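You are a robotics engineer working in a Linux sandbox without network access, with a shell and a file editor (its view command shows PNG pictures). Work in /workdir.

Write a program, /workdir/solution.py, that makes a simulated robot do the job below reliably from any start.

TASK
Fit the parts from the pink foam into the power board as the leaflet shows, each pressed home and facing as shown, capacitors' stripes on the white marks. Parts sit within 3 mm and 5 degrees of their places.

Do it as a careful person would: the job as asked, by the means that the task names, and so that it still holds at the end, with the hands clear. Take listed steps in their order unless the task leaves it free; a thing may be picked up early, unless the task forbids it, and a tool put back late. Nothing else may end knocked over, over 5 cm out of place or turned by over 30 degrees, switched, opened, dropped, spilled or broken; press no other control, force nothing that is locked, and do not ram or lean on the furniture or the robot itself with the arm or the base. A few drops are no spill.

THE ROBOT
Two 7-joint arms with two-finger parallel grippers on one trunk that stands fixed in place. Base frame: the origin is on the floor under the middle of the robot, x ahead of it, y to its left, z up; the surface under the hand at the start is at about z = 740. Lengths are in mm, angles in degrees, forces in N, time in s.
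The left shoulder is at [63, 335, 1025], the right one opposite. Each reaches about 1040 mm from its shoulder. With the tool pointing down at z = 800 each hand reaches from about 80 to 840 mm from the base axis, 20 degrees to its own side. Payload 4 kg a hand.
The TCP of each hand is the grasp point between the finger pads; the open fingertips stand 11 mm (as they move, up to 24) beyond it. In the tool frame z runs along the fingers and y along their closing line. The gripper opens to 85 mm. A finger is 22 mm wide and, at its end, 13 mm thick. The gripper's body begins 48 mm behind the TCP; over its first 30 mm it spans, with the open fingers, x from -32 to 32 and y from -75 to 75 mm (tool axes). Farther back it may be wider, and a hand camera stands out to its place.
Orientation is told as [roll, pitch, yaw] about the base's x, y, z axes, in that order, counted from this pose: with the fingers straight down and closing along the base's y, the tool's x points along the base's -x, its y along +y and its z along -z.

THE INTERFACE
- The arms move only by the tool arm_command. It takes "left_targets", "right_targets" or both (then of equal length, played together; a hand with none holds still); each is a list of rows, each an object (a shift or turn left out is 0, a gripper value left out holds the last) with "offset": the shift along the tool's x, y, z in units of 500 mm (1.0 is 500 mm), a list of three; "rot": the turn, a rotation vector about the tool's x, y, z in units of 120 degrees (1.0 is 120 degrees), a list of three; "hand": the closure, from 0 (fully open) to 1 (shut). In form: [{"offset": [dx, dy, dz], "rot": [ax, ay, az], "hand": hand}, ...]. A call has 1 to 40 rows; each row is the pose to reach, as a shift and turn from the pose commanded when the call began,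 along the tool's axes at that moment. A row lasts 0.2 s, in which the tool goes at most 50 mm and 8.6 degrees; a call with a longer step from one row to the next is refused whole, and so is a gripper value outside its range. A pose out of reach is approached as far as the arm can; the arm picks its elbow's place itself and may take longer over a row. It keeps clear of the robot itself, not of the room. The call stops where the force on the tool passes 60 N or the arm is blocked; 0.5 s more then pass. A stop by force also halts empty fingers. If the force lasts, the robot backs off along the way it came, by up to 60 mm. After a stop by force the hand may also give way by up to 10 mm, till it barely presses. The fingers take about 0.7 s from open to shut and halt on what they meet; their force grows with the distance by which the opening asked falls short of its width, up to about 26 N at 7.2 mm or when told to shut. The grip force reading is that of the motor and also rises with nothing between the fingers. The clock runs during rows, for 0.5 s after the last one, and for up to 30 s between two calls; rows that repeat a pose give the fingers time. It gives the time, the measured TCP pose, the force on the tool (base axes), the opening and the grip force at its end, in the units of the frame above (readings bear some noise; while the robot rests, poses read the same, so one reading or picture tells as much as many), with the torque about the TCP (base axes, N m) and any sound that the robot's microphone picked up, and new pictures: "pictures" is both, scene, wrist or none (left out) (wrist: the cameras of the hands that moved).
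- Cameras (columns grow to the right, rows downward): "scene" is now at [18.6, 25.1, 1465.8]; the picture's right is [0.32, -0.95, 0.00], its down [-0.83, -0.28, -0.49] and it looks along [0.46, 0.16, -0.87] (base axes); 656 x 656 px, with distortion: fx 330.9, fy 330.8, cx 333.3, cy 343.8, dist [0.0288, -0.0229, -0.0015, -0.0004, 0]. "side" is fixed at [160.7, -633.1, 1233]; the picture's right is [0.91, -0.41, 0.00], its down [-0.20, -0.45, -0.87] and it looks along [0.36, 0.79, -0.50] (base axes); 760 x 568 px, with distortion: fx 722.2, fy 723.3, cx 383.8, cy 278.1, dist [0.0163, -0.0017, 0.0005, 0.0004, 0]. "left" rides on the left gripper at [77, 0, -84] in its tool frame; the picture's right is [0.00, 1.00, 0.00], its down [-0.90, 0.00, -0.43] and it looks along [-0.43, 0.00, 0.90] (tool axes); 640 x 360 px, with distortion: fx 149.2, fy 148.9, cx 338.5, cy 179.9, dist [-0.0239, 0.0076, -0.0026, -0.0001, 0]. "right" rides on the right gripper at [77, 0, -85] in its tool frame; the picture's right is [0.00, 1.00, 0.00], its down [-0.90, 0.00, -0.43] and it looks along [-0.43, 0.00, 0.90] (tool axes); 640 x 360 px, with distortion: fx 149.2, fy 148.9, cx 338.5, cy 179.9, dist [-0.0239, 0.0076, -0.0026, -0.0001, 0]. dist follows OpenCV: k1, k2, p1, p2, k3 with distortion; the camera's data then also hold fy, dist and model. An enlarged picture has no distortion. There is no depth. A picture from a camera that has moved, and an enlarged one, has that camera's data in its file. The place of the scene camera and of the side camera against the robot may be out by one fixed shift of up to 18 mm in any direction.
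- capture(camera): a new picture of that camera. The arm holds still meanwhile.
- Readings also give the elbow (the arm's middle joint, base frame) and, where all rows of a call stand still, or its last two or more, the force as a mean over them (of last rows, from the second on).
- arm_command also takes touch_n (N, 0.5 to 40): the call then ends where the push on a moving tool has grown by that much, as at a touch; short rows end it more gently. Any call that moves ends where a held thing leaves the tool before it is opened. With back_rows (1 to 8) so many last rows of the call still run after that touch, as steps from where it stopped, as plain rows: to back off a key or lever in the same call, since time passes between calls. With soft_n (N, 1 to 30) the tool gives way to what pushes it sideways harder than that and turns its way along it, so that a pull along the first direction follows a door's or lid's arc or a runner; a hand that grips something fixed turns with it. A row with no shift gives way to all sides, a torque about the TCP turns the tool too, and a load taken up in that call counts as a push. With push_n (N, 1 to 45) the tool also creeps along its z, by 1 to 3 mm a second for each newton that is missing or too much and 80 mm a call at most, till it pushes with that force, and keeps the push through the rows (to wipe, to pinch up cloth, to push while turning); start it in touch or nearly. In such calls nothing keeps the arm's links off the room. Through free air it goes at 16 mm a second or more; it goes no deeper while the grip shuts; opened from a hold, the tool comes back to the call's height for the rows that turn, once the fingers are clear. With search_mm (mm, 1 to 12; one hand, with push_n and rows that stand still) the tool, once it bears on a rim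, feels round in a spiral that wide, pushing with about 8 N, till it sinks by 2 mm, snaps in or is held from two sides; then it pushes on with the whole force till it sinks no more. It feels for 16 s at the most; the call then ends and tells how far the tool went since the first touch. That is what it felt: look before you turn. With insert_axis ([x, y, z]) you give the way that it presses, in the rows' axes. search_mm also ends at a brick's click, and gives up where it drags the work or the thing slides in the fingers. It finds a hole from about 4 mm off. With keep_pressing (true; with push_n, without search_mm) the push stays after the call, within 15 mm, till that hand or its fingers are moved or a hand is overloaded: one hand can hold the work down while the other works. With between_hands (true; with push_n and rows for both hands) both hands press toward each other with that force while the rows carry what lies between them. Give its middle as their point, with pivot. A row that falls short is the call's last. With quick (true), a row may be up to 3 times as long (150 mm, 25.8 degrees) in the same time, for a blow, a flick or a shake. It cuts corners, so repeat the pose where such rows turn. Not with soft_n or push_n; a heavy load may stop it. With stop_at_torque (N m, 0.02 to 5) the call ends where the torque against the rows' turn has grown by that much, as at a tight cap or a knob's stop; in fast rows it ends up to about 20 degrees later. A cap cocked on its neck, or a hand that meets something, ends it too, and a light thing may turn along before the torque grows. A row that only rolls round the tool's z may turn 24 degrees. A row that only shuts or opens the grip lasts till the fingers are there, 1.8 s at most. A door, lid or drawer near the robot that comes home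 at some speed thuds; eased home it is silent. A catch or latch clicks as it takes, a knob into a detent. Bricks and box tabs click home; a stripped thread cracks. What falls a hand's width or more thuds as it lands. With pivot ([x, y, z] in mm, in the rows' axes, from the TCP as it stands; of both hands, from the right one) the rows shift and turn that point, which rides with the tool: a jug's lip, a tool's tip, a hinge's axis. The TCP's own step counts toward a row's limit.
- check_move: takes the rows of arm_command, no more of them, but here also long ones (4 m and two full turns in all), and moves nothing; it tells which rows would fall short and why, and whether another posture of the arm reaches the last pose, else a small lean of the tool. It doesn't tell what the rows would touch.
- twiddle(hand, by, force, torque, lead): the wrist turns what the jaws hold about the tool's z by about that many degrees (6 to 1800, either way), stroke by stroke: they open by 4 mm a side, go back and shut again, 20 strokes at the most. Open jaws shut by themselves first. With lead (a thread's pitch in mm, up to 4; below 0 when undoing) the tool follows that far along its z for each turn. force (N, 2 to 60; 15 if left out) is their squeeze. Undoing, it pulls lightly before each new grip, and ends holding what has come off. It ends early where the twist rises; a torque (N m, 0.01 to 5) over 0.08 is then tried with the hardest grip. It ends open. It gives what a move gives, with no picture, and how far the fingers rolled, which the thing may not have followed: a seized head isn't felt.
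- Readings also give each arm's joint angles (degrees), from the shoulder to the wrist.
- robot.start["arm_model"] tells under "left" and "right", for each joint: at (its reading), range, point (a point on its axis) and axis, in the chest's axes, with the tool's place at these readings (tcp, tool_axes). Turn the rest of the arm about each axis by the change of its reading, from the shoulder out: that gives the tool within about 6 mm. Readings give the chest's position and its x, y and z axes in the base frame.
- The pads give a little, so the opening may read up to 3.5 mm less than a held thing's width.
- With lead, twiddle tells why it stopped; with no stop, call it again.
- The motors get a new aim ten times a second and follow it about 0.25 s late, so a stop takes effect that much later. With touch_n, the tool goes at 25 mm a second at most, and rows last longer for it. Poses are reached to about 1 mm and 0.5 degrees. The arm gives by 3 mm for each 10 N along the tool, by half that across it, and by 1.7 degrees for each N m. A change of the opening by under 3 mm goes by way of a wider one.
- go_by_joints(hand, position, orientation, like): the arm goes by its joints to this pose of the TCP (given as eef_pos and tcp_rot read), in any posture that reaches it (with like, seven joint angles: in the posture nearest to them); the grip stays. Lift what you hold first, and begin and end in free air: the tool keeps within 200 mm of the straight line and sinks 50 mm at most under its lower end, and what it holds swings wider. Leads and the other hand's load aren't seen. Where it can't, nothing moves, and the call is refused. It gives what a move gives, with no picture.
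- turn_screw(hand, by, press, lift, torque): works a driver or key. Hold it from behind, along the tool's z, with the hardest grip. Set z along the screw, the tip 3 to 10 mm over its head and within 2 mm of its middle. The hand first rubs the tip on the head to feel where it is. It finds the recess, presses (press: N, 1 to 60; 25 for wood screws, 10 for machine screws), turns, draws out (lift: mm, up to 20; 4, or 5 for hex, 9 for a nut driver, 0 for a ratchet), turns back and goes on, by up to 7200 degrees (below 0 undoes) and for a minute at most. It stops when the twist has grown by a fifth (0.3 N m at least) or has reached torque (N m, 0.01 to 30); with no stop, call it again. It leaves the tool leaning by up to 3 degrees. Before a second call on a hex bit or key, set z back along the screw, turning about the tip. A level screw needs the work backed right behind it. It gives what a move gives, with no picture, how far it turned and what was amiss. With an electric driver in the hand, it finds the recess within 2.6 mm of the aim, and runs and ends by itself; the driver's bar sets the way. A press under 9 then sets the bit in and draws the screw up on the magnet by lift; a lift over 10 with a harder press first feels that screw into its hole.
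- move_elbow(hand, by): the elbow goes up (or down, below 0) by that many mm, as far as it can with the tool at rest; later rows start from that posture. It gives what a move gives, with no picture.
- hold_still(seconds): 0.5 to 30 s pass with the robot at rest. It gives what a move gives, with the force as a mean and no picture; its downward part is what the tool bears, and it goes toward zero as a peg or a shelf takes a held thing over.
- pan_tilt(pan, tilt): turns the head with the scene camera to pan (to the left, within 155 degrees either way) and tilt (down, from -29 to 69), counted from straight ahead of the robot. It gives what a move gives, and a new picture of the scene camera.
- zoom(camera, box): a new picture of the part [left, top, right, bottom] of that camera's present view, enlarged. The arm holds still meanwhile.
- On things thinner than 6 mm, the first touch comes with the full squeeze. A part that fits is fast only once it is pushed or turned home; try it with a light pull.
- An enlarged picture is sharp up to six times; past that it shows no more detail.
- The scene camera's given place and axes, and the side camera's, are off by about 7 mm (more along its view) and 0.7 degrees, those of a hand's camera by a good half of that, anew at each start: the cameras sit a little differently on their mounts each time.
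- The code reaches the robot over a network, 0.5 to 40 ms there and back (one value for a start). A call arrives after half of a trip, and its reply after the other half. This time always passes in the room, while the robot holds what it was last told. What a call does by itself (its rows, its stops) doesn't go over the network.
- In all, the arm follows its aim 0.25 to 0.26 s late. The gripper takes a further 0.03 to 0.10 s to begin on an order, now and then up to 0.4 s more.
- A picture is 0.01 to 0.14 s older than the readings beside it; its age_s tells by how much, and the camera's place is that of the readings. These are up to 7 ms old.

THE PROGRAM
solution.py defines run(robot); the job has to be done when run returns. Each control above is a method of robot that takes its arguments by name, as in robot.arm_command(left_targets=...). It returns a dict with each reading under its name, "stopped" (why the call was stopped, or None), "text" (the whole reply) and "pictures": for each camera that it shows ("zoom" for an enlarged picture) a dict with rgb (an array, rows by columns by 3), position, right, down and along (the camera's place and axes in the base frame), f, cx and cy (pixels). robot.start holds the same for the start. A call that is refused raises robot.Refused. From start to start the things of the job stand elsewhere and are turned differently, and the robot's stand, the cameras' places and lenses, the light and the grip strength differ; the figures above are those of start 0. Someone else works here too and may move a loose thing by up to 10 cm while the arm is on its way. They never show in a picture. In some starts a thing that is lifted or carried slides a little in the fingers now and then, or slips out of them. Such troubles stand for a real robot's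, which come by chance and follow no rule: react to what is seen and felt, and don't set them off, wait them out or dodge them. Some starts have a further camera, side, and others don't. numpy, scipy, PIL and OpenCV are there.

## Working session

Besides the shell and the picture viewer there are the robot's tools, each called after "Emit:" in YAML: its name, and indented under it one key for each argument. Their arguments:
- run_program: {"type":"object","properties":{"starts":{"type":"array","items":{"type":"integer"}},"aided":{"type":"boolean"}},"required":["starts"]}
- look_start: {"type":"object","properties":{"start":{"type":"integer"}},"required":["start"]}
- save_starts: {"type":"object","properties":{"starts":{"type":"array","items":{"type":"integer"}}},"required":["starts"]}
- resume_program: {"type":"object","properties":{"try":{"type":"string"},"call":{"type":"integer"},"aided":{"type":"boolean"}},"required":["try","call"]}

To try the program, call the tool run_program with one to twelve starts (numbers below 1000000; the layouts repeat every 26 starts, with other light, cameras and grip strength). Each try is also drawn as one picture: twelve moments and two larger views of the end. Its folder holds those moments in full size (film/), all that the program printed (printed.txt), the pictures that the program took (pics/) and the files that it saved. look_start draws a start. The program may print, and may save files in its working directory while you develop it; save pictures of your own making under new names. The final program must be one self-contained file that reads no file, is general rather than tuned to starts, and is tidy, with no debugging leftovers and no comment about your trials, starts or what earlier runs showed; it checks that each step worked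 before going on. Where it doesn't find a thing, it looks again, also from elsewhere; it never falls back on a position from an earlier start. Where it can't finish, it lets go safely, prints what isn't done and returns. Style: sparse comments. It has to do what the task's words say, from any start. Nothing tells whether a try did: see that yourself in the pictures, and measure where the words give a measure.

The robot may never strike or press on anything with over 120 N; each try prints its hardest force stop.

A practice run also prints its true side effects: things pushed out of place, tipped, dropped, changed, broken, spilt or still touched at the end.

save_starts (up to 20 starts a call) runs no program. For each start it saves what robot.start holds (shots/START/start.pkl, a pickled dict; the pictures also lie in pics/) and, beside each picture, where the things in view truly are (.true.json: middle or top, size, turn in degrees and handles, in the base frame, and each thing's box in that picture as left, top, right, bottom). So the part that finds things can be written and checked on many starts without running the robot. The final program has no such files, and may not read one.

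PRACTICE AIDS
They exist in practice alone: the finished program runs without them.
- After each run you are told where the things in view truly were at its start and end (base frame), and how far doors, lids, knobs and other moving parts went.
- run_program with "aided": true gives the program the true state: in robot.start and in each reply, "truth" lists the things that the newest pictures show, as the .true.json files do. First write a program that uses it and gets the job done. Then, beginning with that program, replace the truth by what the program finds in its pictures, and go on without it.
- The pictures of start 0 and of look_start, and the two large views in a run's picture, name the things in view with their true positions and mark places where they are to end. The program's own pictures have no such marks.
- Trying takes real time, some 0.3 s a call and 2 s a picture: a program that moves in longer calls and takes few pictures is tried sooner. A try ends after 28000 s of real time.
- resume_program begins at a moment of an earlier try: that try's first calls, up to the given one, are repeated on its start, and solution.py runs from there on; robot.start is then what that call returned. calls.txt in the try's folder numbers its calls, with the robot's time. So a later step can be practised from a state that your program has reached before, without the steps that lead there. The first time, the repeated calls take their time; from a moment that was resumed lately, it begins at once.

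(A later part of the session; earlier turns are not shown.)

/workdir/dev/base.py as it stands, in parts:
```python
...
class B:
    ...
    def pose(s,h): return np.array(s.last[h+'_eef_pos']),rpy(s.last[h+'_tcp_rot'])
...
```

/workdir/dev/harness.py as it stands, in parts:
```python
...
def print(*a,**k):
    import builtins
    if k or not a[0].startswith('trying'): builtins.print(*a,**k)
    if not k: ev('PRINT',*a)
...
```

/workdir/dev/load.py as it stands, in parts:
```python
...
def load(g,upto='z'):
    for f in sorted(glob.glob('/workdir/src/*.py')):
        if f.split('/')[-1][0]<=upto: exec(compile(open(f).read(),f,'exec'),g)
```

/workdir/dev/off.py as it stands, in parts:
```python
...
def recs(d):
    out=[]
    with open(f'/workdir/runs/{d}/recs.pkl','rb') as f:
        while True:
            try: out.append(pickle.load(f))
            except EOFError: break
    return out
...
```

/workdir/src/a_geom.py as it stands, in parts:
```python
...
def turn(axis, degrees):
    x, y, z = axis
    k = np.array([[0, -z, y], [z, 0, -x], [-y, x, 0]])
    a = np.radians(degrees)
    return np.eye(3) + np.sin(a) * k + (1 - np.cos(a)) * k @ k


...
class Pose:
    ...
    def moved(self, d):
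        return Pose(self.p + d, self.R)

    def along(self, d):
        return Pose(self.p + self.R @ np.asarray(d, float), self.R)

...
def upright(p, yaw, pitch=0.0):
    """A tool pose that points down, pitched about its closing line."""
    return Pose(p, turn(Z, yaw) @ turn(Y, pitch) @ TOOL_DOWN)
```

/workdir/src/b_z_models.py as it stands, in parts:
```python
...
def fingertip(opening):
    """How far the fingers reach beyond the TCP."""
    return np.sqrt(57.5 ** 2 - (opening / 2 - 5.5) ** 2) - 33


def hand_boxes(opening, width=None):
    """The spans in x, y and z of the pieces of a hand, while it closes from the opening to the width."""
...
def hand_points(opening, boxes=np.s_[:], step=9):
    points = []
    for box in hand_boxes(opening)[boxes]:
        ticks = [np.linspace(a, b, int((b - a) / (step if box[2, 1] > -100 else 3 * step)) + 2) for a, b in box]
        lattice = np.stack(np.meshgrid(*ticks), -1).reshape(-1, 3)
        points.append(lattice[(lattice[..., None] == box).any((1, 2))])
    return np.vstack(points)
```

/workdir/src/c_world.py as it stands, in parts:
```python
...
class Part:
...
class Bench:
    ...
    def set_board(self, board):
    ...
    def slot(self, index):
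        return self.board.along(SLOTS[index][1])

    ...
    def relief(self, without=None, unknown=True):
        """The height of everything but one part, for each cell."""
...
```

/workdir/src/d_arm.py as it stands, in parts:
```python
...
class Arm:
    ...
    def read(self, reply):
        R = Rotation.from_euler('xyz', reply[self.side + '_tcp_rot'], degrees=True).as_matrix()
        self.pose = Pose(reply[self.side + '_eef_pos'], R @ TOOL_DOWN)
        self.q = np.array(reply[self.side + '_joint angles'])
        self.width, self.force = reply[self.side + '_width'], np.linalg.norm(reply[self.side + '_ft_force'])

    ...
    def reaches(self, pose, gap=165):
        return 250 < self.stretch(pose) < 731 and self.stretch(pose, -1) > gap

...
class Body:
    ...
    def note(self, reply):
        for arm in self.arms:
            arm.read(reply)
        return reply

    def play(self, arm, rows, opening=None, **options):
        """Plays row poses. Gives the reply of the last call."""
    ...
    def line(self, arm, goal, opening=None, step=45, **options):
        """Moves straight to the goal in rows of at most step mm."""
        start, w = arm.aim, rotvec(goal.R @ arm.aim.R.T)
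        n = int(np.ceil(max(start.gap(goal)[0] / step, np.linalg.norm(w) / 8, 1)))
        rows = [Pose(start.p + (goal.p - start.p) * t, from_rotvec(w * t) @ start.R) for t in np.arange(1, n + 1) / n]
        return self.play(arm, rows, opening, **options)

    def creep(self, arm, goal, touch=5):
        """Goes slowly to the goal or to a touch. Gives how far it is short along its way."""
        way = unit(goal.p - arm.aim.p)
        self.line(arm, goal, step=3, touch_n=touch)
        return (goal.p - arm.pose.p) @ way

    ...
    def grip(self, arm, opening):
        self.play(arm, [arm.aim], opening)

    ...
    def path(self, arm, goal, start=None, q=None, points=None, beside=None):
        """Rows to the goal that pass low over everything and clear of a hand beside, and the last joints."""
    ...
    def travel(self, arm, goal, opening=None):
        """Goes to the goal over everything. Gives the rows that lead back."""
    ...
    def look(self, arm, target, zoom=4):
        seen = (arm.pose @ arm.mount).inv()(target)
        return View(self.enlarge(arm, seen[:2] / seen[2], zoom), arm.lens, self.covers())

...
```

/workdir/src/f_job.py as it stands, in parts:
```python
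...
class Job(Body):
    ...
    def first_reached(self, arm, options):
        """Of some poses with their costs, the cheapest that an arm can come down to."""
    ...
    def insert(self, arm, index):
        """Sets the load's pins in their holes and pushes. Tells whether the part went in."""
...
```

View /workdir/runs/017_start6/film.png

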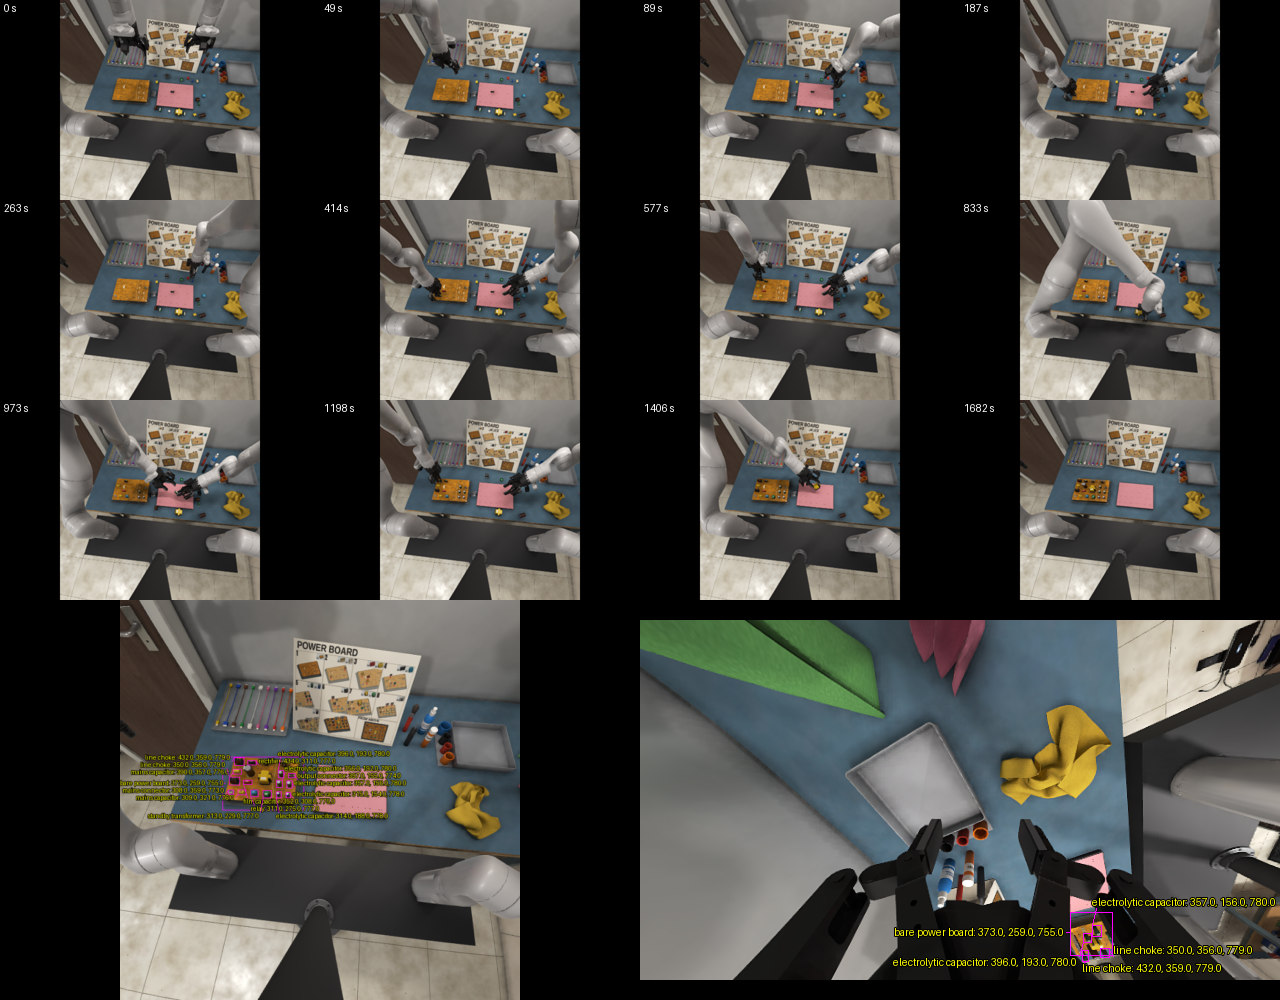

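```bash
cd /workdir && dev/lg 017_start24 74 96 250; grep -n "" runs/017_start24/events.txt | sed -n 2,12p | cut -c1-200
```

```text
#75 t=128.3 L5 [288.6 -327.7 841.0] [-0.1 0.0 174.7] F[-0.1 0.5 -0.7] w60.5 q[71 66 2 32 -2 82 -65] 
#77 t=129.7 L4 [355.8 -259.5 836.0] [0.0 0.0 174.7] F[-0.2 -0.4 -0.1] w60.5 q[64 59 2 49 -2 72 -57] 
>> fit inspect LF score 0.44 margin 0.20 mid [354.9 -258.5 765.8] z [0.1 0.1 10. ] d [0. 0. 0.1] [-0.2 0.1 -0.2] cpu 1.2
>> plan LF fit left cost 0.0 tilt 1 w 26.0/36 at [355. -258.3 788.3]
#79 t=132.9 L2 [355.8 -258.1 833.8] [0.9 0.0 172.5] F[-1.4 -0.4 0.3] w36.5 q[63 58 1 51 -1 70 -55] 
>> fit pick LF score 0.42 d [0.1 -0.3 -0. ] [0.5 0.5 0.2]
#81 t=133.9 L1 [355.8 -258.1 809.0] [0.5 -0.4 172.5] F[0.3 -0.2 -0.4] w36.5 q[63 60 1 51 -2 68 -55] 
#82 t=134.6 L1 [355.5 -257.8 806.8] [0.5 -0.4 172.5] F[1.0 -0.1 0.3] w36.5 q[63 60 1 52 -2 68 -55] 
#83 t=136.3 L6 [355.4 -258.9 788.5] [0.5 -0.4 172.5] F[-0.5 -0.2 0.8] w36.5 q[63 62 1 52 -2 66 -55] {'touch_n': 5}
>> creep pick short 0.2 err [0.4 -0.6 0.2]
#84 t=137.0 L1 [355.4 -258.9 788.5] [0.5 -0.4 172.5] F[0.2 0.2 0.3] w36.5 q[63 62 1 52 -2 66 -55] 
#85 t=137.7 L1 [354.8 -258.2 788.4] [0.5 -0.4 172.5] F[-0.7 -0.1 0.0] w36.5 q[63 62 1 52 -2 66 -55] 
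#86 t=138.6 L1 [354.8 -258.2 788.4] [0.5 -0.3 172.5] F[-0.01 0.04 -0.27] w26.2 q[63 61 1 53 -2 66 -55] 
#87 t=142.0 R1 [480.1 -561.1 970.3] [0.1 -0.1 -151.4] F[0.02 -0.08 -0.14] w0.0 q[-37 27 -12 86 6 68 52] 
#88 t=147.4 R20 [482.8 -155.7 824.9] [-0.3 34.8 -45.3] F[-0.3 0.0 0.2] w0.0 q[-17 59 -43 82 7 68 116] 
#89 t=148.1 R1 [483.0 -154.8 787.6] [-0.2 34.9 -45.3] F[1.0 -1.1 -0.6] w0.0 q[-17 62 -42 83 8 64 117] 
#90 t=149.9 R5 [483.3 -154.8 778.8] [-0.2 34.8 -45.3] F[-0.5 0.7 0.5] w0.0 q[-17 63 -42 83 9 63 117] {'touch_n': 8} stopped in row 5 (right hand): the force on the tool changed by as much as was asked; the commanded pose now l
>> creep hold_foam short 5.3 err [1. 0.5 5.3]
#91 t=151.0 L3 [355.2 -258.7 799.4] [0.5 -0.4 172.5] F[1.0 -0.9 -4.1] w26.2 q[63 61 1 52 -2 67 -55] 
#92 t=151.7 L1 [355.2 -257.3 820.6] [0.6 -0.5 172.5] F[-1.5 0.0 -3.1] w26.3 q[63 59 1 51 -2 69 -55] 
#93 t=152.6 R2 [482.3 -156.8 824.0] [0.1 35.0 -45.0] F[-0.4 0.5 0.2] w0.0 q[-18 59 -44 83 7 67 116] 
#94 t=157.5 R21 [480.3 -561.0 968.2] [-0.2 0.1 -151.4] F[-0.7 -0.5 0.5] w0.0 q[-37 28 -12 86 6 67 52] 
>> held left w 25.3 at [0.3 -0. 35.1] z [-0. 0. -10.]
#95 t=159.0 L12 [358.0 -257.2 827.6] [1.2 -0.5 173.0] F[3.1 1.6 -0.2] w0.0 q[63 59 1 51 -2 69 -55] stopped in row 4 (left hand): the held thing left the tool; the commanded pose is now the measured one
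>> TROUBLE in present Lost a part slipped out of the fingers
>> PRINT trying again: a part slipped out of the fingers
#96 t=159.9 L1 [354.6 -258.8 827.9] [1.4 -0.8 172.7] F[-0.08 -0.15 -0.08] w6.1 q[63 59 0 51 -2 70 -55] 
2:#78  fit inspect LF score 0.44 margin 0.20 mid [ 354.9 -258.5  765.8] z [ 0.1  0.1 10. ] d [0.  0.  0.1] [-0.2  0.1 -0.2] cpu 1.2
3:#78 plan LF fit left cost 0.0 tilt 1 w 26.0/36 at [ 355.  -258.3  788.3]
4:#80  fit pick LF score 0.42 d [ 0.1 -0.3 -0. ] [0.5 0.5 0.2]
5:#83  creep pick short 0.2 err [ 0.4 -0.6  0.2]
6:#90  creep hold_foam short 5.3 err [1.  0.5 5.3]
7:#94  held left w 25.3 at [ 0.3 -0.  35.1] z [ -0.   0. -10.]
8:#95 TROUBLE in present Lost a part slipped out of the fingers
9:#95 PRINT trying again: a part slipped out of the fingers
10:#139 stock 19 foam [ 420.9 -222.8  753.3] [193.6 263.9] board [407.2 123.5 770. ] -87.8 table 740.2 T10.39[ 434 -438  761] C10.43[ 491 -312  773] CX0.51[ 342 -409  746] LF0.42[ 355 -265  765] CX0.4
11:#145  fit inspect LF score 0.44 margin 0.39 mid [ 355.3 -264.8  765. ] z [ 0.  0. 10.] d [-0.1 -0.   0.1] [-0.5 -0.1  0.5] cpu 1.7
12:#145 plan LF fit left cost 0.0 tilt 0 w 26.0/36 at [ 355.4 -264.8  787.5]
```

```bash
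cd /workdir && for s in 6 7 8 16 24 13 21 9 15; do grep -n "creep hold_foam\|plan BD\|plan DC fit\|plan LF fit\|plan T1 fit\|plan C3 fit\|plan T2 fit\|plan CX fit" runs/017_start$s/events.txt | cut -d: -f2 | cut -c1-110 | sed "s/^/$s /"; done
```

```text
6 #364 plan BD fit left cost 0.0 tilt 1 w 6.0/16 at [392.9 -44.6 783.8]
6 #378  creep hold_foam short 6.0 err [0.7 1.1 6. ]
6 #910 plan T1 fit left cost 0.0 tilt 1 w 44.0/54 at [ 239.  -100.1  785.9]
6 #970 plan T1 fit left cost 0.1 tilt 0 w 43.7/54 at [ 242.2 -103.8  785.9]
6 #990 plan T1 fit left cost 0.1 tilt 1 w 44.0/54 at [ 241.9 -104.1  785.8]
7 #367 plan CX fit left cost 0.1 tilt 1 w 22.0/32 at [352.8 -44.9 783.8]
7 #383  creep hold_foam short 5.3 err [ 0.3 -0.2  5.3]
7 #416 plan BD fit left cost 0.0 tilt 1 w 6.0/16 at [393.8 -44.6 783.9]
7 #433  creep hold_foam short 6.1 err [-0.1 -0.2  6.1]
7 #982 plan T1 fit left cost 0.0 tilt 1 w 43.7/54 at [ 541.9 -130.6  785.8]
7 #998 plan T1 fit left cost 0.1 tilt 1 w 44.0/54 at [ 542.2 -131.   785.5]
8 #392 plan BD fit left cost 0.0 tilt 0 w 6.0/16 at [393.4 -94.8 783.1]
8 #406  creep hold_foam short 6.3 err [0.9 1.6 6.3]
8 #488 plan C3 fit left cost 0.8 tilt 2 w 13.0/23 at [ 347.2 -261.1  779.4]
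8 #983 plan T1 fit right cost 0.5 tilt 1 w 44.0/54 at [ 373.5 -212.1  793. ]
8 #1000  creep hold_foam short 6.2 err [ 0.4 -0.6  6.2]
16 #482 plan BD fit left cost 0.0 tilt 0 w 6.0/16 at [592.8 -94.8 783.4]
16 #497  creep hold_foam short 5.3 err [ 0.8 -0.2  5.3]
16 #1235 plan T1 fit left cost 0.0 tilt 0 w 44.0/54 at [ 531.6 -123.2  798. ]
24 #78 plan LF fit left cost 0.0 tilt 1 w 26.0/36 at [ 355.  -258.3  788.3]
24 #90  creep hold_foam short 5.3 err [1.  0.5 5.3]
24 #145 plan LF fit left cost 0.0 tilt 0 w 26.0/36 at [ 355.4 -264.8  787.5]
24 #157  creep hold_foam short 5.4 err [-0.4  0.1  5.4]
24 #209 plan LF fit left cost 0.2 tilt 3 w 18.0/28 at [ 352.4 -252.   793.9]
24 #283 plan LF fit left cost 0.9 tilt 19 w 18.0/28 at [ 418.3 -120.   798.3]
24 #545 plan T1 fit right cost 0.6 tilt 0 w 44.0/54 at [ 433.4 -438.3  785.4]
13 #148 plan DC fit left cost 0.7 tilt 8 w 10.0/20 at [528.1 -95.5 784. ]
21 #72 plan LF fit left cost 0.1 tilt 2 w 26.0/36 at [ 307.1 -257.8  788.1]
21 #202 plan LF fit left cost 0.2 tilt 2 w 18.0/28 at [ 319.8 -120.3  790.7]
21 #414 plan T1 fit left cost 0.0 tilt 1 w 44.0/54 at [503.8 -58.6 803.2]
9 #126 plan LF fit left cost 2.3 tilt 32 w 26.0/36 at [ 723.6 -191.5  786.9]
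9 #221 plan T2 fit left cost 1.1 tilt 0 w 23.0/33 at [457.   64.  777.5]
9 #292 plan T1 fit left cost 0.1 tilt 3 w 44.0/54 at [501.3 -68.  801. ]
15 #120 plan LF fit left cost 2.3 tilt 29 w 26.0/36 at [ 475.5 -164.9  779.6]
15 #163 plan T2 fit left cost 0.2 tilt 5 w 20.0/32 at [449.2 119.7 783. ]
15 #240 plan T2 fit left cost 0.6 tilt 13 w 20.0/32 at [467.3 -50.8 795.6]
```

```bash
cd /workdir && f(){ echo "-- $1"; dev/lg 017_start$1 $2 $3 200 | sed 's/ q\[[-0-9 ]*\]//; s/stopped in row/STOP/' | cut -c1-170; }; f 6 378 381; f 7 383 386; f 7 433 436; f 8 406 409; f 8 1000 1004; f 16 497 500;  f 24 157 162; f 24 215 224; f 13 154 160; f 21 78 93; f 8 494 500
```

```text
-- 6
#378 t=535.1 R5 [324.7 -120.1 776.4] [40.2 0.0 0.0] F[0.0 -0.8 0.1] w0.0 {'touch_n': 8} STOP 5 (right hand): the force on the tool changed by as much as was ask
>> creep hold_foam short 6.0 err [0.7 1.1 6. ]
#379 t=536.2 L3 [392.9 -44.2 795.3] [0.4 0.5 -90.2] F[0.4 -0.4 0.2] w6.2 
#380 t=537.0 L1 [392.9 -45.4 818.7] [0.4 0.5 -90.2] F[0.7 -0.4 0.8] w6.2 
#381 t=538.0 R1 [324.3 -121.2 821.6] [40.0 -0.1 -0.1] F[0.0 -0.4 -0.3] w0.0 
-- 7
#383 t=563.7 R6 [424.3 -158.1 778.3] [0.3 39.9 -89.6] F[1.0 -0.4 0.6] w0.0 {'touch_n': 8} STOP 6 (right hand): the force on the tool changed by as much as was aske
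>> creep hold_foam short 5.3 err [0.3 -0.2 5.3]
#384 t=564.8 L3 [353.0 -44.3 796.5] [0.4 1.4 -179.8] F[-0.4 -0.4 -0.3] w22.1 
#385 t=565.6 L1 [352.0 -42.6 820.4] [0.3 1.3 -179.8] F[-0.4 0.1 -0.1] w22.1 
#386 t=566.5 R2 [423.9 -158.1 825.1] [-0.2 39.7 -90.5] F[0.3 0.4 -1.0] w0.0 
-- 7
#433 t=640.0 R5 [323.9 -158.1 776.8] [40.1 0.1 0.2] F[0.4 -0.5 1.3] w0.0 {'touch_n': 8} STOP 5 (right hand): the force on the tool changed by as much as was aske
>> creep hold_foam short 6.1 err [-0.1 -0.2 6.1]
#434 t=641.1 L3 [393.5 -46.2 796.8] [0.0 0.8 90.2] F[-0.3 0.8 -0.1] w6.0 
#435 t=641.9 L1 [392.6 -45.3 820.0] [0.1 0.7 90.2] F[-0.4 -0.1 -1.3] w6.0 
#436 t=642.8 R1 [322.7 -157.5 822.9] [40.0 -0.1 -0.4] F[0.0 -0.8 0.8] w0.0 
-- 8
#406 t=591.6 R5 [324.9 -206.6 776.5] [39.9 0.1 -0.2] F[0.1 -0.6 0.7] w0.0 {'touch_n': 8} STOP 5 (right hand): the force on the tool changed by as much as was aske
>> creep hold_foam short 6.3 err [0.9 1.6 6.3]
#407 t=592.8 L3 [393.6 -94.7 795.7] [0.1 0.5 89.4] F[-0.1 -0.2 0.3] w6.0 
#408 t=593.5 L1 [394.3 -93.4 818.4] [0.1 0.5 89.5] F[-0.8 -0.5 -0.6] w6.0 
#409 t=594.3 R1 [322.1 -208.8 821.6] [39.9 0.1 0.2] F[-0.6 -0.2 0.3] w0.0 
-- 8
#1000 t=1432.8 L5 [399.4 -105.0 776.4] [-40.3 -0.1 0.1] F[-0.4 1.1 7.3] w0.0 {'touch_n': 8}
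>> creep hold_foam short 6.2 err [0.4 -0.6 6.2]
#1001 t=1433.9 R3 [372.8 -212.3 805.2] [-0.6 -0.7 -179.8] F[-0.4 -0.4 -1.0] w43.8 
#1002 t=1434.7 R1 [372.5 -212.1 826.5] [-0.6 -0.8 -179.8] F[0.0 0.2 -0.5] w43.8 
#1003 t=1435.6 L2 [398.4 -104.0 817.1] [-39.9 0.0 0.2] F[0.1 0.8 0.3] w0.0 
#1004 t=1440.0 L19 [399.4 630.3 970.1] [-0.1 -0.3 -94.8] F[-0.1 -0.1 0.3] w0.0 
>> held right w 43.8 at [0.2 0. 40.2] z [0. -0. -10.]
-- 16
#497 t=654.0 R5 [522.8 -208.1 778.2] [0.0 40.2 -90.0] F[0.5 0.0 0.6] w0.0 {'touch_n': 8} STOP 5 (right hand): the force on the tool changed by as much as was asked
>> creep hold_foam short 5.3 err [0.8 -0.2 5.3]
#498 t=655.1 L3 [592.2 -95.7 795.3] [0.3 0.2 -89.8] F[0.5 0.0 0.6] w5.8 
#499 t=655.9 L1 [591.8 -94.5 817.0] [0.2 0.2 -89.8] F[-0.2 0.1 0.0] w5.8 
#500 t=656.8 R2 [521.4 -207.4 823.3] [0.1 40.0 -90.0] F[-0.4 0.6 0.0] w0.0 
-- 24
#157 t=242.2 R5 [450.9 -157.9 778.9] [0.2 35.1 -44.8] F[-0.5 -1.8 0.1] w0.1 {'touch_n': 8} STOP 5 (right hand): the force on the tool changed by as much as was ask
>> creep hold_foam short 5.4 err [-0.4 0.1 5.4]
#158 t=243.3 L3 [354.6 -264.5 799.1] [-0.1 0.0 -4.5] F[-0.2 0.1 -4.9] w26.3 
#159 t=244.1 L1 [355.3 -262.9 817.9] [0.1 0.2 -4.4] F[1.5 1.7 -12.4] w26.3 
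#160 t=245.0 R2 [451.3 -158.2 824.5] [0.3 35.0 -44.7] F[0.5 -0.4 1.6] w0.1 
#161 t=249.2 R15 [480.0 -558.4 970.3] [-0.1 0.2 -43.1] F[0.4 -0.3 0.5] w0.1 
>> held left w 26.3 at [-0.1 0. 34.6] z [-0. -0. -10.]
#162 t=252.2 L22 [356.4 -242.2 828.3] [-0.2 0.1 30.0] F[0.3 0.2 -0.5] w0.0 STOP 8 (left hand): the held thing left the tool; the commanded pose is now the measured o
>> TROUBLE in present Lost a part slipped out of the fingers
>> PRINT trying again: a part slipped out of the fingers
-- 24
#215 t=324.7 L7 [353.2 -252.3 794.0] [-0.6 3.4 -79.1] F[-0.6 -1.2 0.2] w28.5 {'touch_n': 5}
>> creep pick short 0.1 err [0.8 -0.3 0.1]
#216 t=325.5 L1 [351.9 -251.3 794.3] [-0.6 3.4 -79.2] F[-0.4 -0.3 0.4] w28.5 
#217 t=326.2 L1 [353.2 -252.2 793.0] [-0.6 3.5 -79.1] F[0.3 0.0 0.0] w28.5 
#218 t=326.9 L1 [351.7 -252.0 794.5] [-0.6 3.4 -79.2] F[0.1 0.6 0.1] w28.5 
#219 t=327.8 L1 [351.7 -252.1 794.6] [-0.4 3.4 -79.2] F[0.2 0.01 0.09] w17.8 
#220 t=328.7 L2 [352.8 -251.9 806.0] [-1.1 3.3 -79.1] F[0.6 -0.2 -3.1] w17.5 
#221 t=329.6 L1 [352.0 -251.9 829.5] [-0.7 3.4 -79.2] F[-1.7 -0.2 -2.4] w18.1 
>> held left w 18.1 at [-0.2 -0. 36. ] z [0. 0. -10.]
#222 t=334.8 L20 [394.9 -174.7 831.4] [44.6 -14.5 -179.7] F[0.7 0.5 -1.6] w18.1 
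#223 t=338.8 R17 [417.4 -284.9 870.5] [18.5 -40.5 69.7] F[3.0 -7.1 4.0] w72.9 STOP 17 (left hand): the held thing left the tool; the commanded pose is now the me
>> TROUBLE in present Trouble the right arm was held up: STOP 17 (left hand): the held thing left the tool; the commanded pose is now the measured one
>> PRINT trying again: the right arm was held up: STOP 17 (left hand): the held thing left the tool; the commanded pose is now the measured one
#224 t=339.7 R1 [419.1 -289.7 872.1] [18.0 -40.3 70.3] F[2.96 -11.9 6.01] w76.8 
>> TROUBLE in let_go Trouble the right arm was held up: None
>> PRINT trying again: the right arm was held up: None
-- 13
#154 t=214.7 L1 [528.3 -93.5 795.6] [6.2 -5.0 -151.7] F[1.0 -0.4 -0.5] w19.8 
#155 t=216.0 L4 [528.8 -94.7 784.3] [6.2 -5.0 -151.7] F[-1.1 0.4 0.1] w19.8 {'touch_n': 5}
>> creep pick short 0.5 err [0.7 0.8 0.3]
#156 t=216.7 L1 [529.1 -95.7 784.1] [6.2 -5.0 -151.7] F[0.1 -0.2 -0.7] w19.8 
#157 t=217.4 L1 [527.9 -96.0 784.0] [6.2 -5.0 -151.7] F[-0.3 0.0 1.0] w19.8 
#158 t=218.5 L1 [527.9 -95.9 784.2] [6.2 -4.9 -151.8] F[-0.09 0.12 0.29] w10.0 
#159 t=219.6 L2 [526.4 -95.2 795.7] [6.1 -5.0 -151.8] F[-0.6 -0.1 -1.9] w10.0 
#160 t=220.4 L1 [524.9 -94.0 817.3] [6.1 -5.0 -151.8] F[-0.6 -0.4 -1.4] w10.0 
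>> held left w 10.0 at [0.4 -0. 30.5] z [0. 0. -10.]
-- 21
#78 t=120.2 L1 [307.0 -258.2 807.6] [1.9 -1.1 28.0] F[-0.5 0.3 -1.0] w36.4 
#79 t=122.2 L7 [307.7 -257.7 787.6] [2.0 -1.1 28.0] F[-0.4 0.0 0.9] w36.4 {'touch_n': 5}
>> creep pick short -0.5 err [0.6 0.1 -0.5]
#80 t=122.9 L1 [307.6 -257.8 787.6] [1.9 -1.1 28.0] F[-0.4 -0.3 0.7] w36.4 
#81 t=123.7 L1 [305.9 -257.9 788.8] [1.9 -1.1 28.0] F[0.8 0.0 0.2] w36.4 
#82 t=124.4 L1 [307.4 -257.5 787.5] [1.9 -1.1 28.0] F[0.1 -1.0 0.6] w36.4 
#83 t=125.5 L1 [307.2 -257.6 788.3] [1.9 -1.3 28.0] F[-0.09 0.02 0.3] w26.2 
#84 t=127.2 L2 [306.3 -258.4 799.8] [2.0 -1.1 28.0] F[0.3 0.5 -2.1] w26.2 
#85 t=127.9 L1 [305.2 -258.4 821.4] [2.0 -1.1 28.0] F[0.1 -0.2 -2.2] w26.5 
>> held left w 26.5 at [0.4 0. 34.4] z [-0. -0. -10.]
#86 t=131.9 L12 [360.5 -105.4 831.4] [-45.3 15.0 -0.5] F[-1.41 -4.32 -0.06] w29.0 
#87 t=136.0 R17 [368.2 -171.0 852.8] [20.5 -43.0 75.4] F[-0.8 -0.3 0.5] w60.3 
>> fit measure LF score 0.23 margin 0.09 mid [356.7 -123.3 811.7] z [0.1 6.6 7.5] d [0.8 -1.2 -5.2] [-10.6 -3.4 -3.7] cpu 0.9
#90 t=137.7 L1 [362.0 -93.2 851.4] [-46.3 14.9 -1.2] F[-6.3 -14.5 3.1] w26.5 
>> TROUBLE in insert Trouble the left arm was held up: None
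>> PRINT trying again: the left arm was held up: None
#91 t=138.7 R1 [367.8 -171.8 852.8] [20.4 -43.0 75.5] F[0.18 0.03 0.01] w66.2 
#92 t=141.0 R1 [375.9 -203.5 884.1] [20.4 -43.0 75.6] F[0.3 -0.7 0.2] w66.4 {'touch_n': 25}
#93 t=142.4 L2 [370.4 -74.1 858.5] [-45.4 14.9 -0.2] F[-1.0 0.3 0.2] w0.2 {'touch_n': 25} heard: thud STOP 1 (left hand): the held thing left the tool; the command
>> TROUBLE in let_go Lost a part slipped out of the fingers
>> PRINT trying again: a part slipped out of the fingers
-- 8
#494 t=718.0 L1 [347.3 -261.4 797.8] [-0.8 1.4 30.2] F[0.2 -0.8 -1.0] w23.2 
#495 t=719.9 L7 [347.3 -261.7 780.6] [-0.7 1.3 30.2] F[0.4 -0.6 -0.2] w23.2 {'touch_n': 5}
>> creep pick short 1.2 err [0.1 -0.6 1.2]
#496 t=720.7 L1 [347.3 -261.5 779.7] [-0.8 1.3 30.2] F[0.4 -0.1 -0.6] w23.2 
#497 t=721.8 L1 [347.3 -261.6 780.1] [-1.2 1.6 30.2] F[-0.28 -0.01 0.45] w13.2 
#498 t=722.8 L2 [347.1 -260.4 791.7] [-1.2 1.6 30.2] F[0.7 0.3 -0.5] w13.2 
#499 t=723.5 L1 [348.0 -257.6 813.6] [-1.1 1.4 30.2] F[0.9 -0.4 -0.3] w13.2 
>> held left w 13.2 at [-0.2 -0.1 32.7] z [0. 0. -10.]
#500 t=729.8 L26 [362.5 -107.3 831.2] [44.9 -14.8 179.9] F[0.1 -0.3 -0.2] w12.7 
```

```bash
cd /workdir && cat dev/load.py; head -3 runs/017_start24/calls.txt | cut -c1-200; sed -n 85,88p runs/017_start24/calls.txt | cut -c1-200; python3 - <<'E'
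import cv2,numpy as np
ims=[cv2.imread(f'/workdir/runs/017_start{s}/fit/{n}.jpg') for s,n in((24,'0078_inspect_LF'),(21,'0072_inspect_LF'),(13,'0148_inspect_DC'),(15,'0163_inspect_T2'),(9,'0126_inspect_LF'),(8,'0488_inspect_C3'))]
ims=[np.pad(i,((0,0),(0,600-i.shape[1]),(0,0))) for i in ims]
cv2.imwrite('/workdir/pics/tmp.png',np.vstack([np.hstack(ims[k:k+2]) for k in(0,2,4)]))
E
```

```text
import glob
def load(g,upto='z'):
    for f in sorted(glob.glob('/workdir/src/*.py')):
        if f.split('/')[-1][0]<=upto: exec(compile(open(f).read(),f,'exec'),g)
1 4.0 s arm_command
2 5.3 s move_elbow
3 6.4 s arm_command
85 137.7 s arm_command
86 138.6 s arm_command
87 142.0 s arm_command
88 147.4 s arm_command
```

View /workdir/pics/tmp.png

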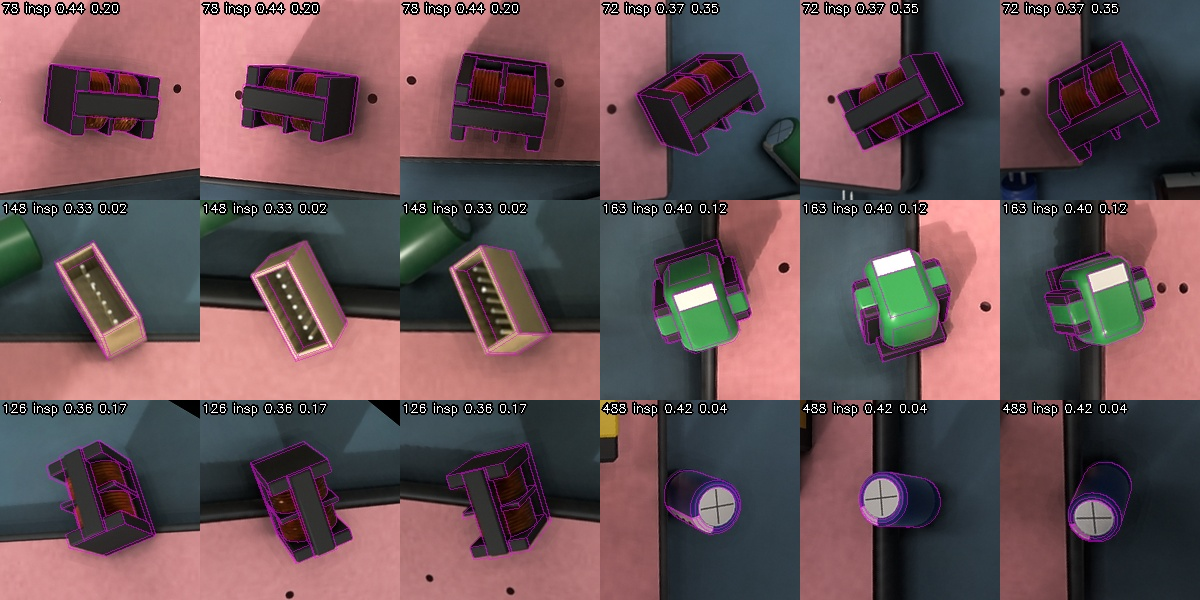

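```bash
cd /workdir && cat >> dev/harness.py <<'E'
def resumed(robot,run_dir,call):
    """A job in the state of the last logged plan before a call of an earlier try."""
    global S
    d='/workdir/runs/'+run_dir; old=pickle.load(open(d+'/start.pkl','rb')); now=dict(robot.start)
    S=spy.Spy(robot); S.start=old; job=Job(S); S.start=now; job.note(now); b=job.bench; P=None
    with open(d+'/plans.pkl','rb') as f:
        while True:
            try: p=pickle.load(f)
            except EOFError: break
            if p['n']<=call: P=p
    b.table=P['table']; b.foam,b.foam_size=Pose(*P['foam']),P['size']; b.set_board(Pose(*P['board'])); b.tall=cv2.imdecode(P['tall'],0).astype(np.float32)
    b.loose=[Part(KINDS[k],Pose(p,R),0.4) for k,p,R in P['parts']]; b.fitted={i:Part(SLOTS[i][0],b.slot(i)) for i in P['fitted']}
    L=pickle.load(open(d+'/lens.pkl','rb'))
    for a in job.arms: a.aim,a.opening=a.pose,a.width; p,R,a.lens.gain=L[a.side]; a.lens.fix=Pose(p,R)
    CTX.append('test')
    return job,b.loose[P['which']]
E
cat > solution.py <<'E'
import sys; sys.path.insert(0,'/workdir/dev')
from harness import *
import harness
def run(robot):
    job,part=harness.resumed(robot,'017_start24',86); L,R=job.arms; b=job.bench
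    def F(tag):
        r=job.play(L,[L.aim]*3); print(tag,L.pose.p,'F',np.array(r['left_ft_force']),np.array(r['left_wrist_torque'])*100,'R',np.array(r['right_ft_force']),'w',L.width,r['stopped'] or '',flush=True)
    F('rest'); start=L.aim
    for k in range(3):
        job.line(L,L.aim.moved(2*Z)); F('up')
    job.line(L,start); F('down')
    job.grip(R,0); b.loose.remove(part); pts=hand_points(0); opts=[]; relief=b.relief()
    for a,r in itertools.product(range(0,360,15),range(30,80,5)):
        place=part.middle*[1,1,0]+b.foam.p*Z+r*turn(Z,a)@X
        if (np.abs(b.foam.inv()(place)[:2])>b.foam_size/2-14).any(): continue
        for tilt,yaw in itertools.product((30,45),(0,90,-90)):
            Rm=turn(Z,a)@turn(Y,tilt)@upright(place,yaw).R; goal=Pose(place,Rm).along(-fingertip(0)*Z)
            goal=goal.moved((b.foam.p[2]-goal(pts)[:,2].min())*Z)
            B=hand_boxes(L.width); gap=min(np.maximum(B[...,0]-s,s-B[...,1]).max(-1).min() for rise in(-15,0,45) for s in [L.aim.inv()(goal(pts)+rise*Z)[:,None]])
            if gap>8 and R.reaches(goal): opts.append((r,goal))
    print(len(opts),min(o[0] for o in opts),flush=True)
    goal=job.first_reached(R,opts); print(goal.p,goal.R[:,2],flush=True)
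    job.travel(R,goal.moved(45*Z)); job.line(R,goal.moved(6*Z)); job.creep(R,goal.moved(-6*Z),5); F('touch')
    job.line(R,R.aim.moved(-6*Z),step=3,touch_n=40); F('pressed')
    for k in range(8):
        job.line(L,L.aim.moved(2*Z)); F('up')
E
python3 -c "import ast;ast.parse(open('solution.py').read())"
```

```text
(no output)
```

Emit:
resume_program:
  try: "017_start24"
  call: 86
  aided: true

```text
start 24: the program crashed; ended at 170 s after 23 calls; force stops 0; side effects: pb tray is still touched; picture: runs/018_start24/film.png
truly, at the start (base frame, mm): bare power board middle [407.0, 124.0, 755.0], turned -88.0 degrees; mains connector middle [574.0, -208.0, 745.0], turned 90.0 degrees; output connector middle [273.0, -155.0, 745.0], turned 136.0 degrees; mains capacitor middle [263.0, -319.0, 745.0], turned -75.0 degrees; mains capacitor middle [339.0, -409.0, 745.0], turned 110.0 degrees; film capacitor middle [313.0, -353.0, 749.0], turned -102.0 degrees; relay middle [559.0, -374.0, 747.0], turned 14.0 degrees; rectifier middle [443.0, -195.0, 760.0], turned -90.0 degrees; electrolytic capacitor middle [568.0, -64.0, 747.0], turned 33.0 degrees; electrolytic capacitor middle [558.0, -311.0, 747.0], turned 58.0 degrees; electrolytic capacitor middle [598.0, 90.0, 748.0], turned -42.0 degrees; electrolytic capacitor middle [550.0, 13.0, 748.0], turned 138.0 degrees; electrolytic capacitor middle [352.0, -64.0, 748.0], turned -38.0 degrees; line choke middle [355.0, -259.0, 762.0], turned 83.0 degrees; line choke middle [453.0, -65.0, 749.0], turned 171.0 degrees; standby transformer middle [598.0, -254.0, 751.0], turned -5.0 degrees
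truly, at the end (base frame, mm): bare power board middle [407.0, 124.0, 755.0], turned -88.0 degrees; mains connector middle [574.0, -208.0, 745.0], turned 90.0 degrees; output connector middle [273.0, -155.0, 745.0], turned 136.0 degrees; mains capacitor middle [263.0, -319.0, 745.0], turned -75.0 degrees; mains capacitor middle [339.0, -409.0, 745.0], turned 110.0 degrees; film capacitor middle [309.0, -352.0, 744.0], turned -93.0 degrees; relay middle [559.0, -374.0, 747.0], turned 14.0 degrees; rectifier middle [445.0, -194.0, 760.0], turned -89.0 degrees; electrolytic capacitor middle [568.0, -64.0, 747.0], turned 33.0 degrees; electrolytic capacitor middle [558.0, -311.0, 747.0], turned 58.0 degrees; electrolytic capacitor middle [598.0, 90.0, 748.0], turned -42.0 degrees; electrolytic capacitor middle [550.0, 13.0, 748.0], turned 138.0 degrees; electrolytic capacitor middle [352.0, -64.0, 748.0], turned -38.0 degrees; line choke middle [358.0, -261.0, 762.0], turned 83.0 degrees; line choke middle [453.0, -65.0, 749.0], turned 171.0 degrees; standby transformer middle [598.0, -254.0, 751.0], turned -5.0 degrees
rest [ 355.1 -258.2  788.4] F [0.  0.2 0.6] [  0. -12.   9.] R [ 0.1 -0.2 -0.4] w 26.5 
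up [ 354.9 -258.1  789.3] F [ 0.6  0.6 -1.4] [  2. -10.   3.] R [-0.1 -0.5  0.7] w 26.5 
up [ 355.1 -258.3  791.9] F [ 0.3  0.2 -1.1] [  6. -11.  -2.] R [-0.2  0.6  0.1] w 25.9 
up [ 354.7 -257.9  794.1] F [-1.3  0.   1.5] [  9. -12.   3.] R [ 0.6 -0.2 -0.4] w 26.2 
down [ 355.2 -259.4  794. ] F [-1.   2.6  6.2] [-3. -3. -7.] R [-0.4 -0.3 -0.3] w 26.6 
73 65
[ 354.9 -340.7  776.4] [ 0.   0.7 -0.7]
touch [ 355.3 -259.7  793.8] F [-0.5  0.7  0. ] [-1. -7. -5.] R [-0.8 -0.2  1.2] w 26.0 
pressed [ 355.1 -259.6  794.1] F [0.6 0.  0.1] [ 5. -6.  4.] R [-0.5 -1.5 15.1] w 26.0 
up [ 355.3 -259.4  795.1] F [ 0.8  2.1 -2.4] [11. -7. -4.] R [ 0.3 -1.4 16.7] w 26.4 
up [ 355.8 -260.1  797.6] F [ 1.   0.5 -3.1] [14. 20. 19.] R [-1.6  0.8 15.2] w 26.1 
Traceback (most recent call last):
  File "solution.py", line 26, in run
    job.line(L,L.aim.moved(2*Z)); F('up')
                                  ~^^^^^^
  File "solution.py", line 7, in F
    r=job.play(L,[L.aim]*3); print(tag,L.pose.p,'F',np.array(r['left_ft_force']),np.array(r['left_wrist_torque'])*100,'R',np.array(r['right_ft_force']),'w',L.width,r['stopped'] or '',flush=True)
  File "/workdir/src/d_arm.py", line 168, in play
    raise Trouble(f"the {arm.side} arm was held up: {reply['stopped']}")
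harness.Trouble: the left arm was held up: stopped in row 3 (left hand): the held thing left the tool; the commanded pose is now the measured one
```

```bash
cd /workdir && dev/lg 018_start24 1 30 200 | sed 's/ q\[[-0-9 ]*\]//' | cut -c1-150; ls runs/018_start24 runs/018_start24/film; python3 - <<'E'
import pickle
f=open('/workdir/runs/018_start24/recs.pkl','rb')
while True:
    try: r=pickle.load(f)
    except EOFError: break
    print(r['n'],r['left_finger_force'],end='; ')
print(r.keys())
E
```

```text
#1 t=139.3 L3 [355.1 -258.2 788.4] [0.8 0.0 172.7] F[-0.44 0.53 0.08] w26.5 
#2 t=140.0 L1 [354.9 -258.0 788.8] [0.8 -0.1 172.7] F[0.0 -0.3 -0.9] w26.5 
#3 t=141.1 L3 [354.9 -258.1 789.3] [0.8 0.0 172.6] F[0.0 0.13 -0.99] w26.5 
#4 t=141.8 L1 [354.3 -258.1 791.3] [0.8 -0.1 172.7] F[-0.5 -0.4 -1.5] w25.9 
#5 t=142.9 L3 [355.1 -258.3 791.9] [0.7 -0.1 172.7] F[-0.05 -0.25 -1.31] w25.9 
#6 t=143.7 L1 [354.4 -257.7 793.5] [0.7 -0.1 172.7] F[-0.5 1.0 -0.2] w26.5 
#7 t=144.8 L3 [354.7 -257.9 794.1] [0.7 -0.1 172.6] F[-0.41 0.21 -0.75] w26.2 
#8 t=145.5 L1 [355.1 -259.4 794.0] [0.9 0.1 172.6] F[-1.3 1.4 8.9] w26.6 
#9 t=146.6 L3 [355.2 -259.4 794.0] [0.9 -0.1 172.5] F[-1.64 2.14 8.1] w26.6 
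#10 t=147.9 R1 [480.0 -560.9 970.7] [0.0 0.3 -151.7] F[0.02 -0.12 0.1] w0.0 
#11 t=157.1 R21 [381.6 -388.3 854.7] [34.9 0.0 46.4] F[0.0 -0.6 -0.8] w0.0 
#12 t=159.0 R7 [353.7 -341.1 822.0] [44.9 0.2 -0.1] F[-0.1 0.2 -0.1] w0.0 
#13 t=159.7 R1 [353.7 -340.3 782.3] [45.0 0.2 0.1] F[0.4 0.2 -0.9] w0.0 
#14 t=161.0 R4 [353.9 -340.0 776.0] [44.9 0.1 0.1] F[-0.4 -0.3 1.1] w0.0 {'touch_n': 5} stopped in row 4 (right hand): the force on the tool changed b
>> creep test short 5.6 err [-1. 0.7 5.6]
#15 t=162.2 L3 [355.3 -259.7 793.8] [0.9 0.0 172.4] F[0.07 0.69 0.17] w26.0 
#16 t=163.1 R2 [354.0 -340.0 775.8] [45.2 0.0 0.1] F[-0.9 -0.6 14.9] w0.0 {'touch_n': 40}
#17 t=164.2 L3 [355.1 -259.6 794.1] [0.9 0.1 172.5] F[-0.19 0.9 0.12] w26.0 
#18 t=164.9 L1 [354.8 -259.5 794.1] [0.8 0.0 172.5] F[0.3 -1.5 -3.3] w26.0 
#19 t=166.0 L3 [355.3 -259.4 795.1] [0.7 0.0 172.4] F[0.45 0.1 -3.75] w26.4 
#20 t=166.7 L1 [355.9 -259.5 795.8] [0.7 0.1 172.6] F[0.9 1.0 -5.7] w26.1 
#21 t=167.8 L3 [355.8 -260.1 797.6] [0.9 0.0 172.5] F[0.91 2.01 -4.17] w26.1 
#22 t=168.5 L1 [355.5 -259.9 798.7] [0.8 0.0 172.7] F[1.4 0.8 -2.2] w26.1 
#23 t=169.5 L3 [353.7 -261.7 802.2] [1.1 0.1 172.4] F[0.28 0.71 -0.8] w0.0 stopped in row 3 (left hand): the held thing left the tool; the commanded p
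runs/018_start24:
calls.txt
events.txt
film
film.png
log.txt
printed.txt
recs.pkl
solution.py
start.pkl

runs/018_start24/film:
00_0s.png
01_14s.png
02_25s.png
03_31s.png
04_45s.png
05_58s.png
06_74s.png
07_87s.png
08_128s.png
09_136s.png
10_157s.png
11_170s.png
1 20.1; 2 20.4; 3 19.7; 4 21.2; 5 19.3; 6 20.4; 7 19.2; 8 18.4; 9 19.4; 10 20.1; 11 19.6; 12 19.9; 13 20.3; 14 20.2; 15 19.6; 16 19.6; 17 20.1; 18 21.3; 19 19.7; 20 20.3; 21 20.7; 22 20.3; 23 14.7; dict_keys(['stopped', 'clock', 'left_eef_pos', 'left_tcp_rot', 'left_ft_force', 'left_mean force', 'left_wrist_torque', 'left_width', 'left_finger_force', 'left_joint angles', 'left_elbow', 'right_eef_pos', 'right_tcp_rot', 'right_ft_force', 'right_mean force', 'right_wrist_torque', 'right_width', 'right_finger_force', 'right_joint angles', 'right_elbow', "left joints allow a turn about the tool's z of", 'chest position', 'chest axes', 'head pan, tilt', 'stopped in row 3 (left hand)', 'truth', 'pics', 'n', 'name', 'kw', 'tag'])
```

View /workdir/runs/018_start24/film.png

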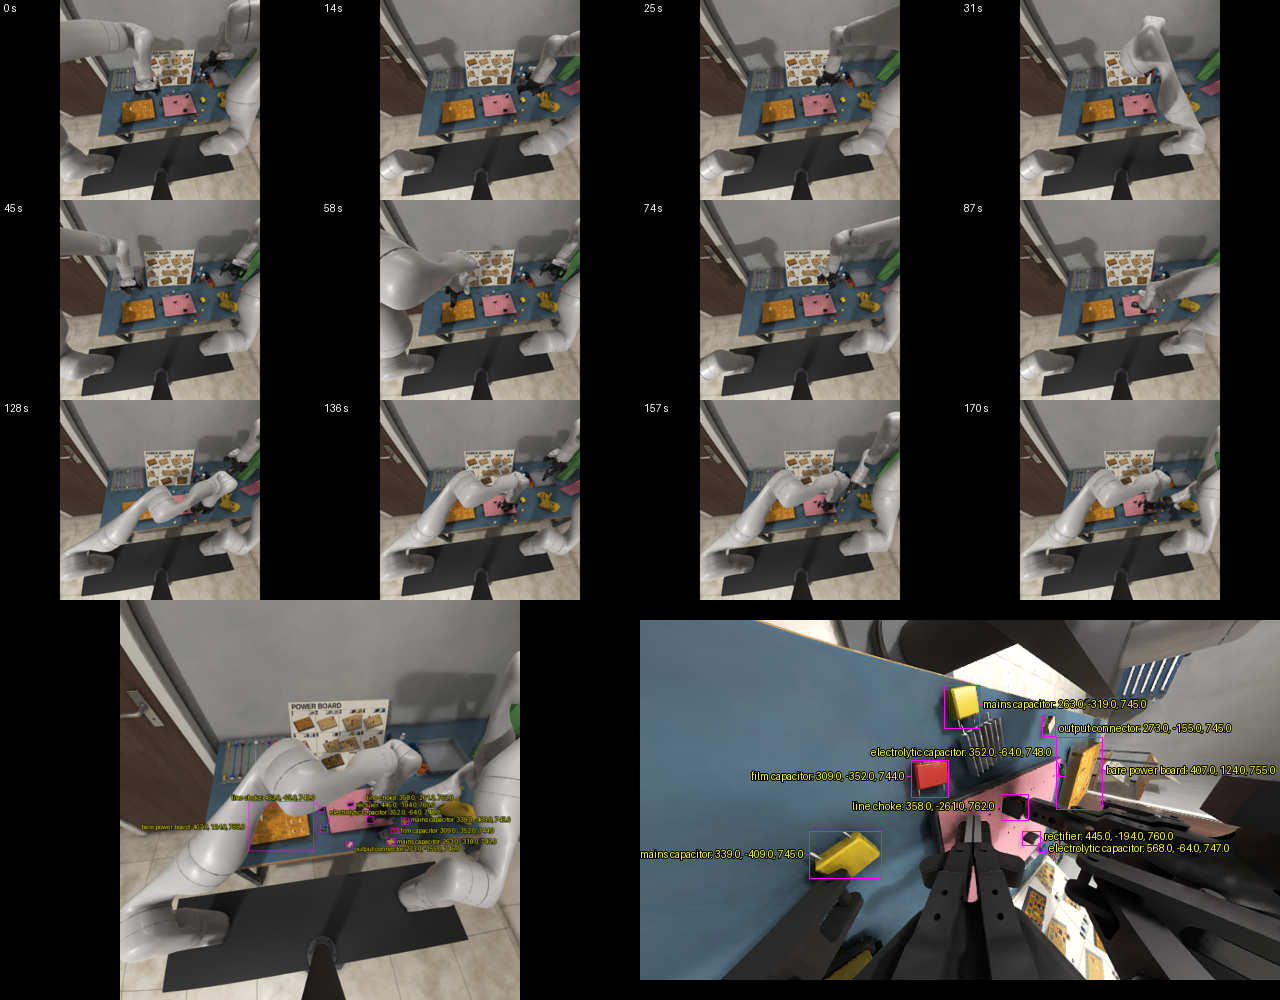

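```bash
cd /workdir && cat > solution.py <<'E'
import sys; sys.path.insert(0,'/workdir/dev')
from harness import *
import harness
def run(robot):
    job,part=harness.resumed(robot,'017_start24',86); L,R=job.arms; b=job.bench; n=[0]
    def F(tag):
        r=job.play(L,[L.aim]*3); v=job.look(R,part.middle,5); n[0]+=1; cv2.imwrite('v%02d.jpg'%n[0],v.rgb[...,::-1])
        T=[(t['name'][:4],np.array(t.get('centre',t.get('middle')))) for t in job.robot.truth if 'rect' in t['name'] or 'choke' in t['name']]
        print(tag,L.pose.p,'F',np.array(r['left_mean force']),'w',L.width,*[x for t in T if t[1][2]>755 for x in t],flush=True)
    Rm=turn(Z,-90)@turn(Y,60)@upright(part.middle,0).R
    for yaw in (0,180,90,-90):
        goal=Pose(part.middle+15*Z,turn(Z,-90)@turn(Y,55)@upright(part.middle,yaw).R).along(-90*Z)
        if job.path(R,goal)[0] and goal.R[2,0]>0: break
    job.travel(R,goal,70)
    F('rest'); start=L.aim
    for k in range(3):
        job.line(L,L.aim.moved(2*Z)); F('up')
    job.line(L,start); F('down')
    job.line(L,start.moved(10*Z)); F('up')
    job.line(L,start.moved(15*Z)); F('up')
    job.line(L,start.moved(25*Z)); F('up')
E
```

```text
(no output)
```

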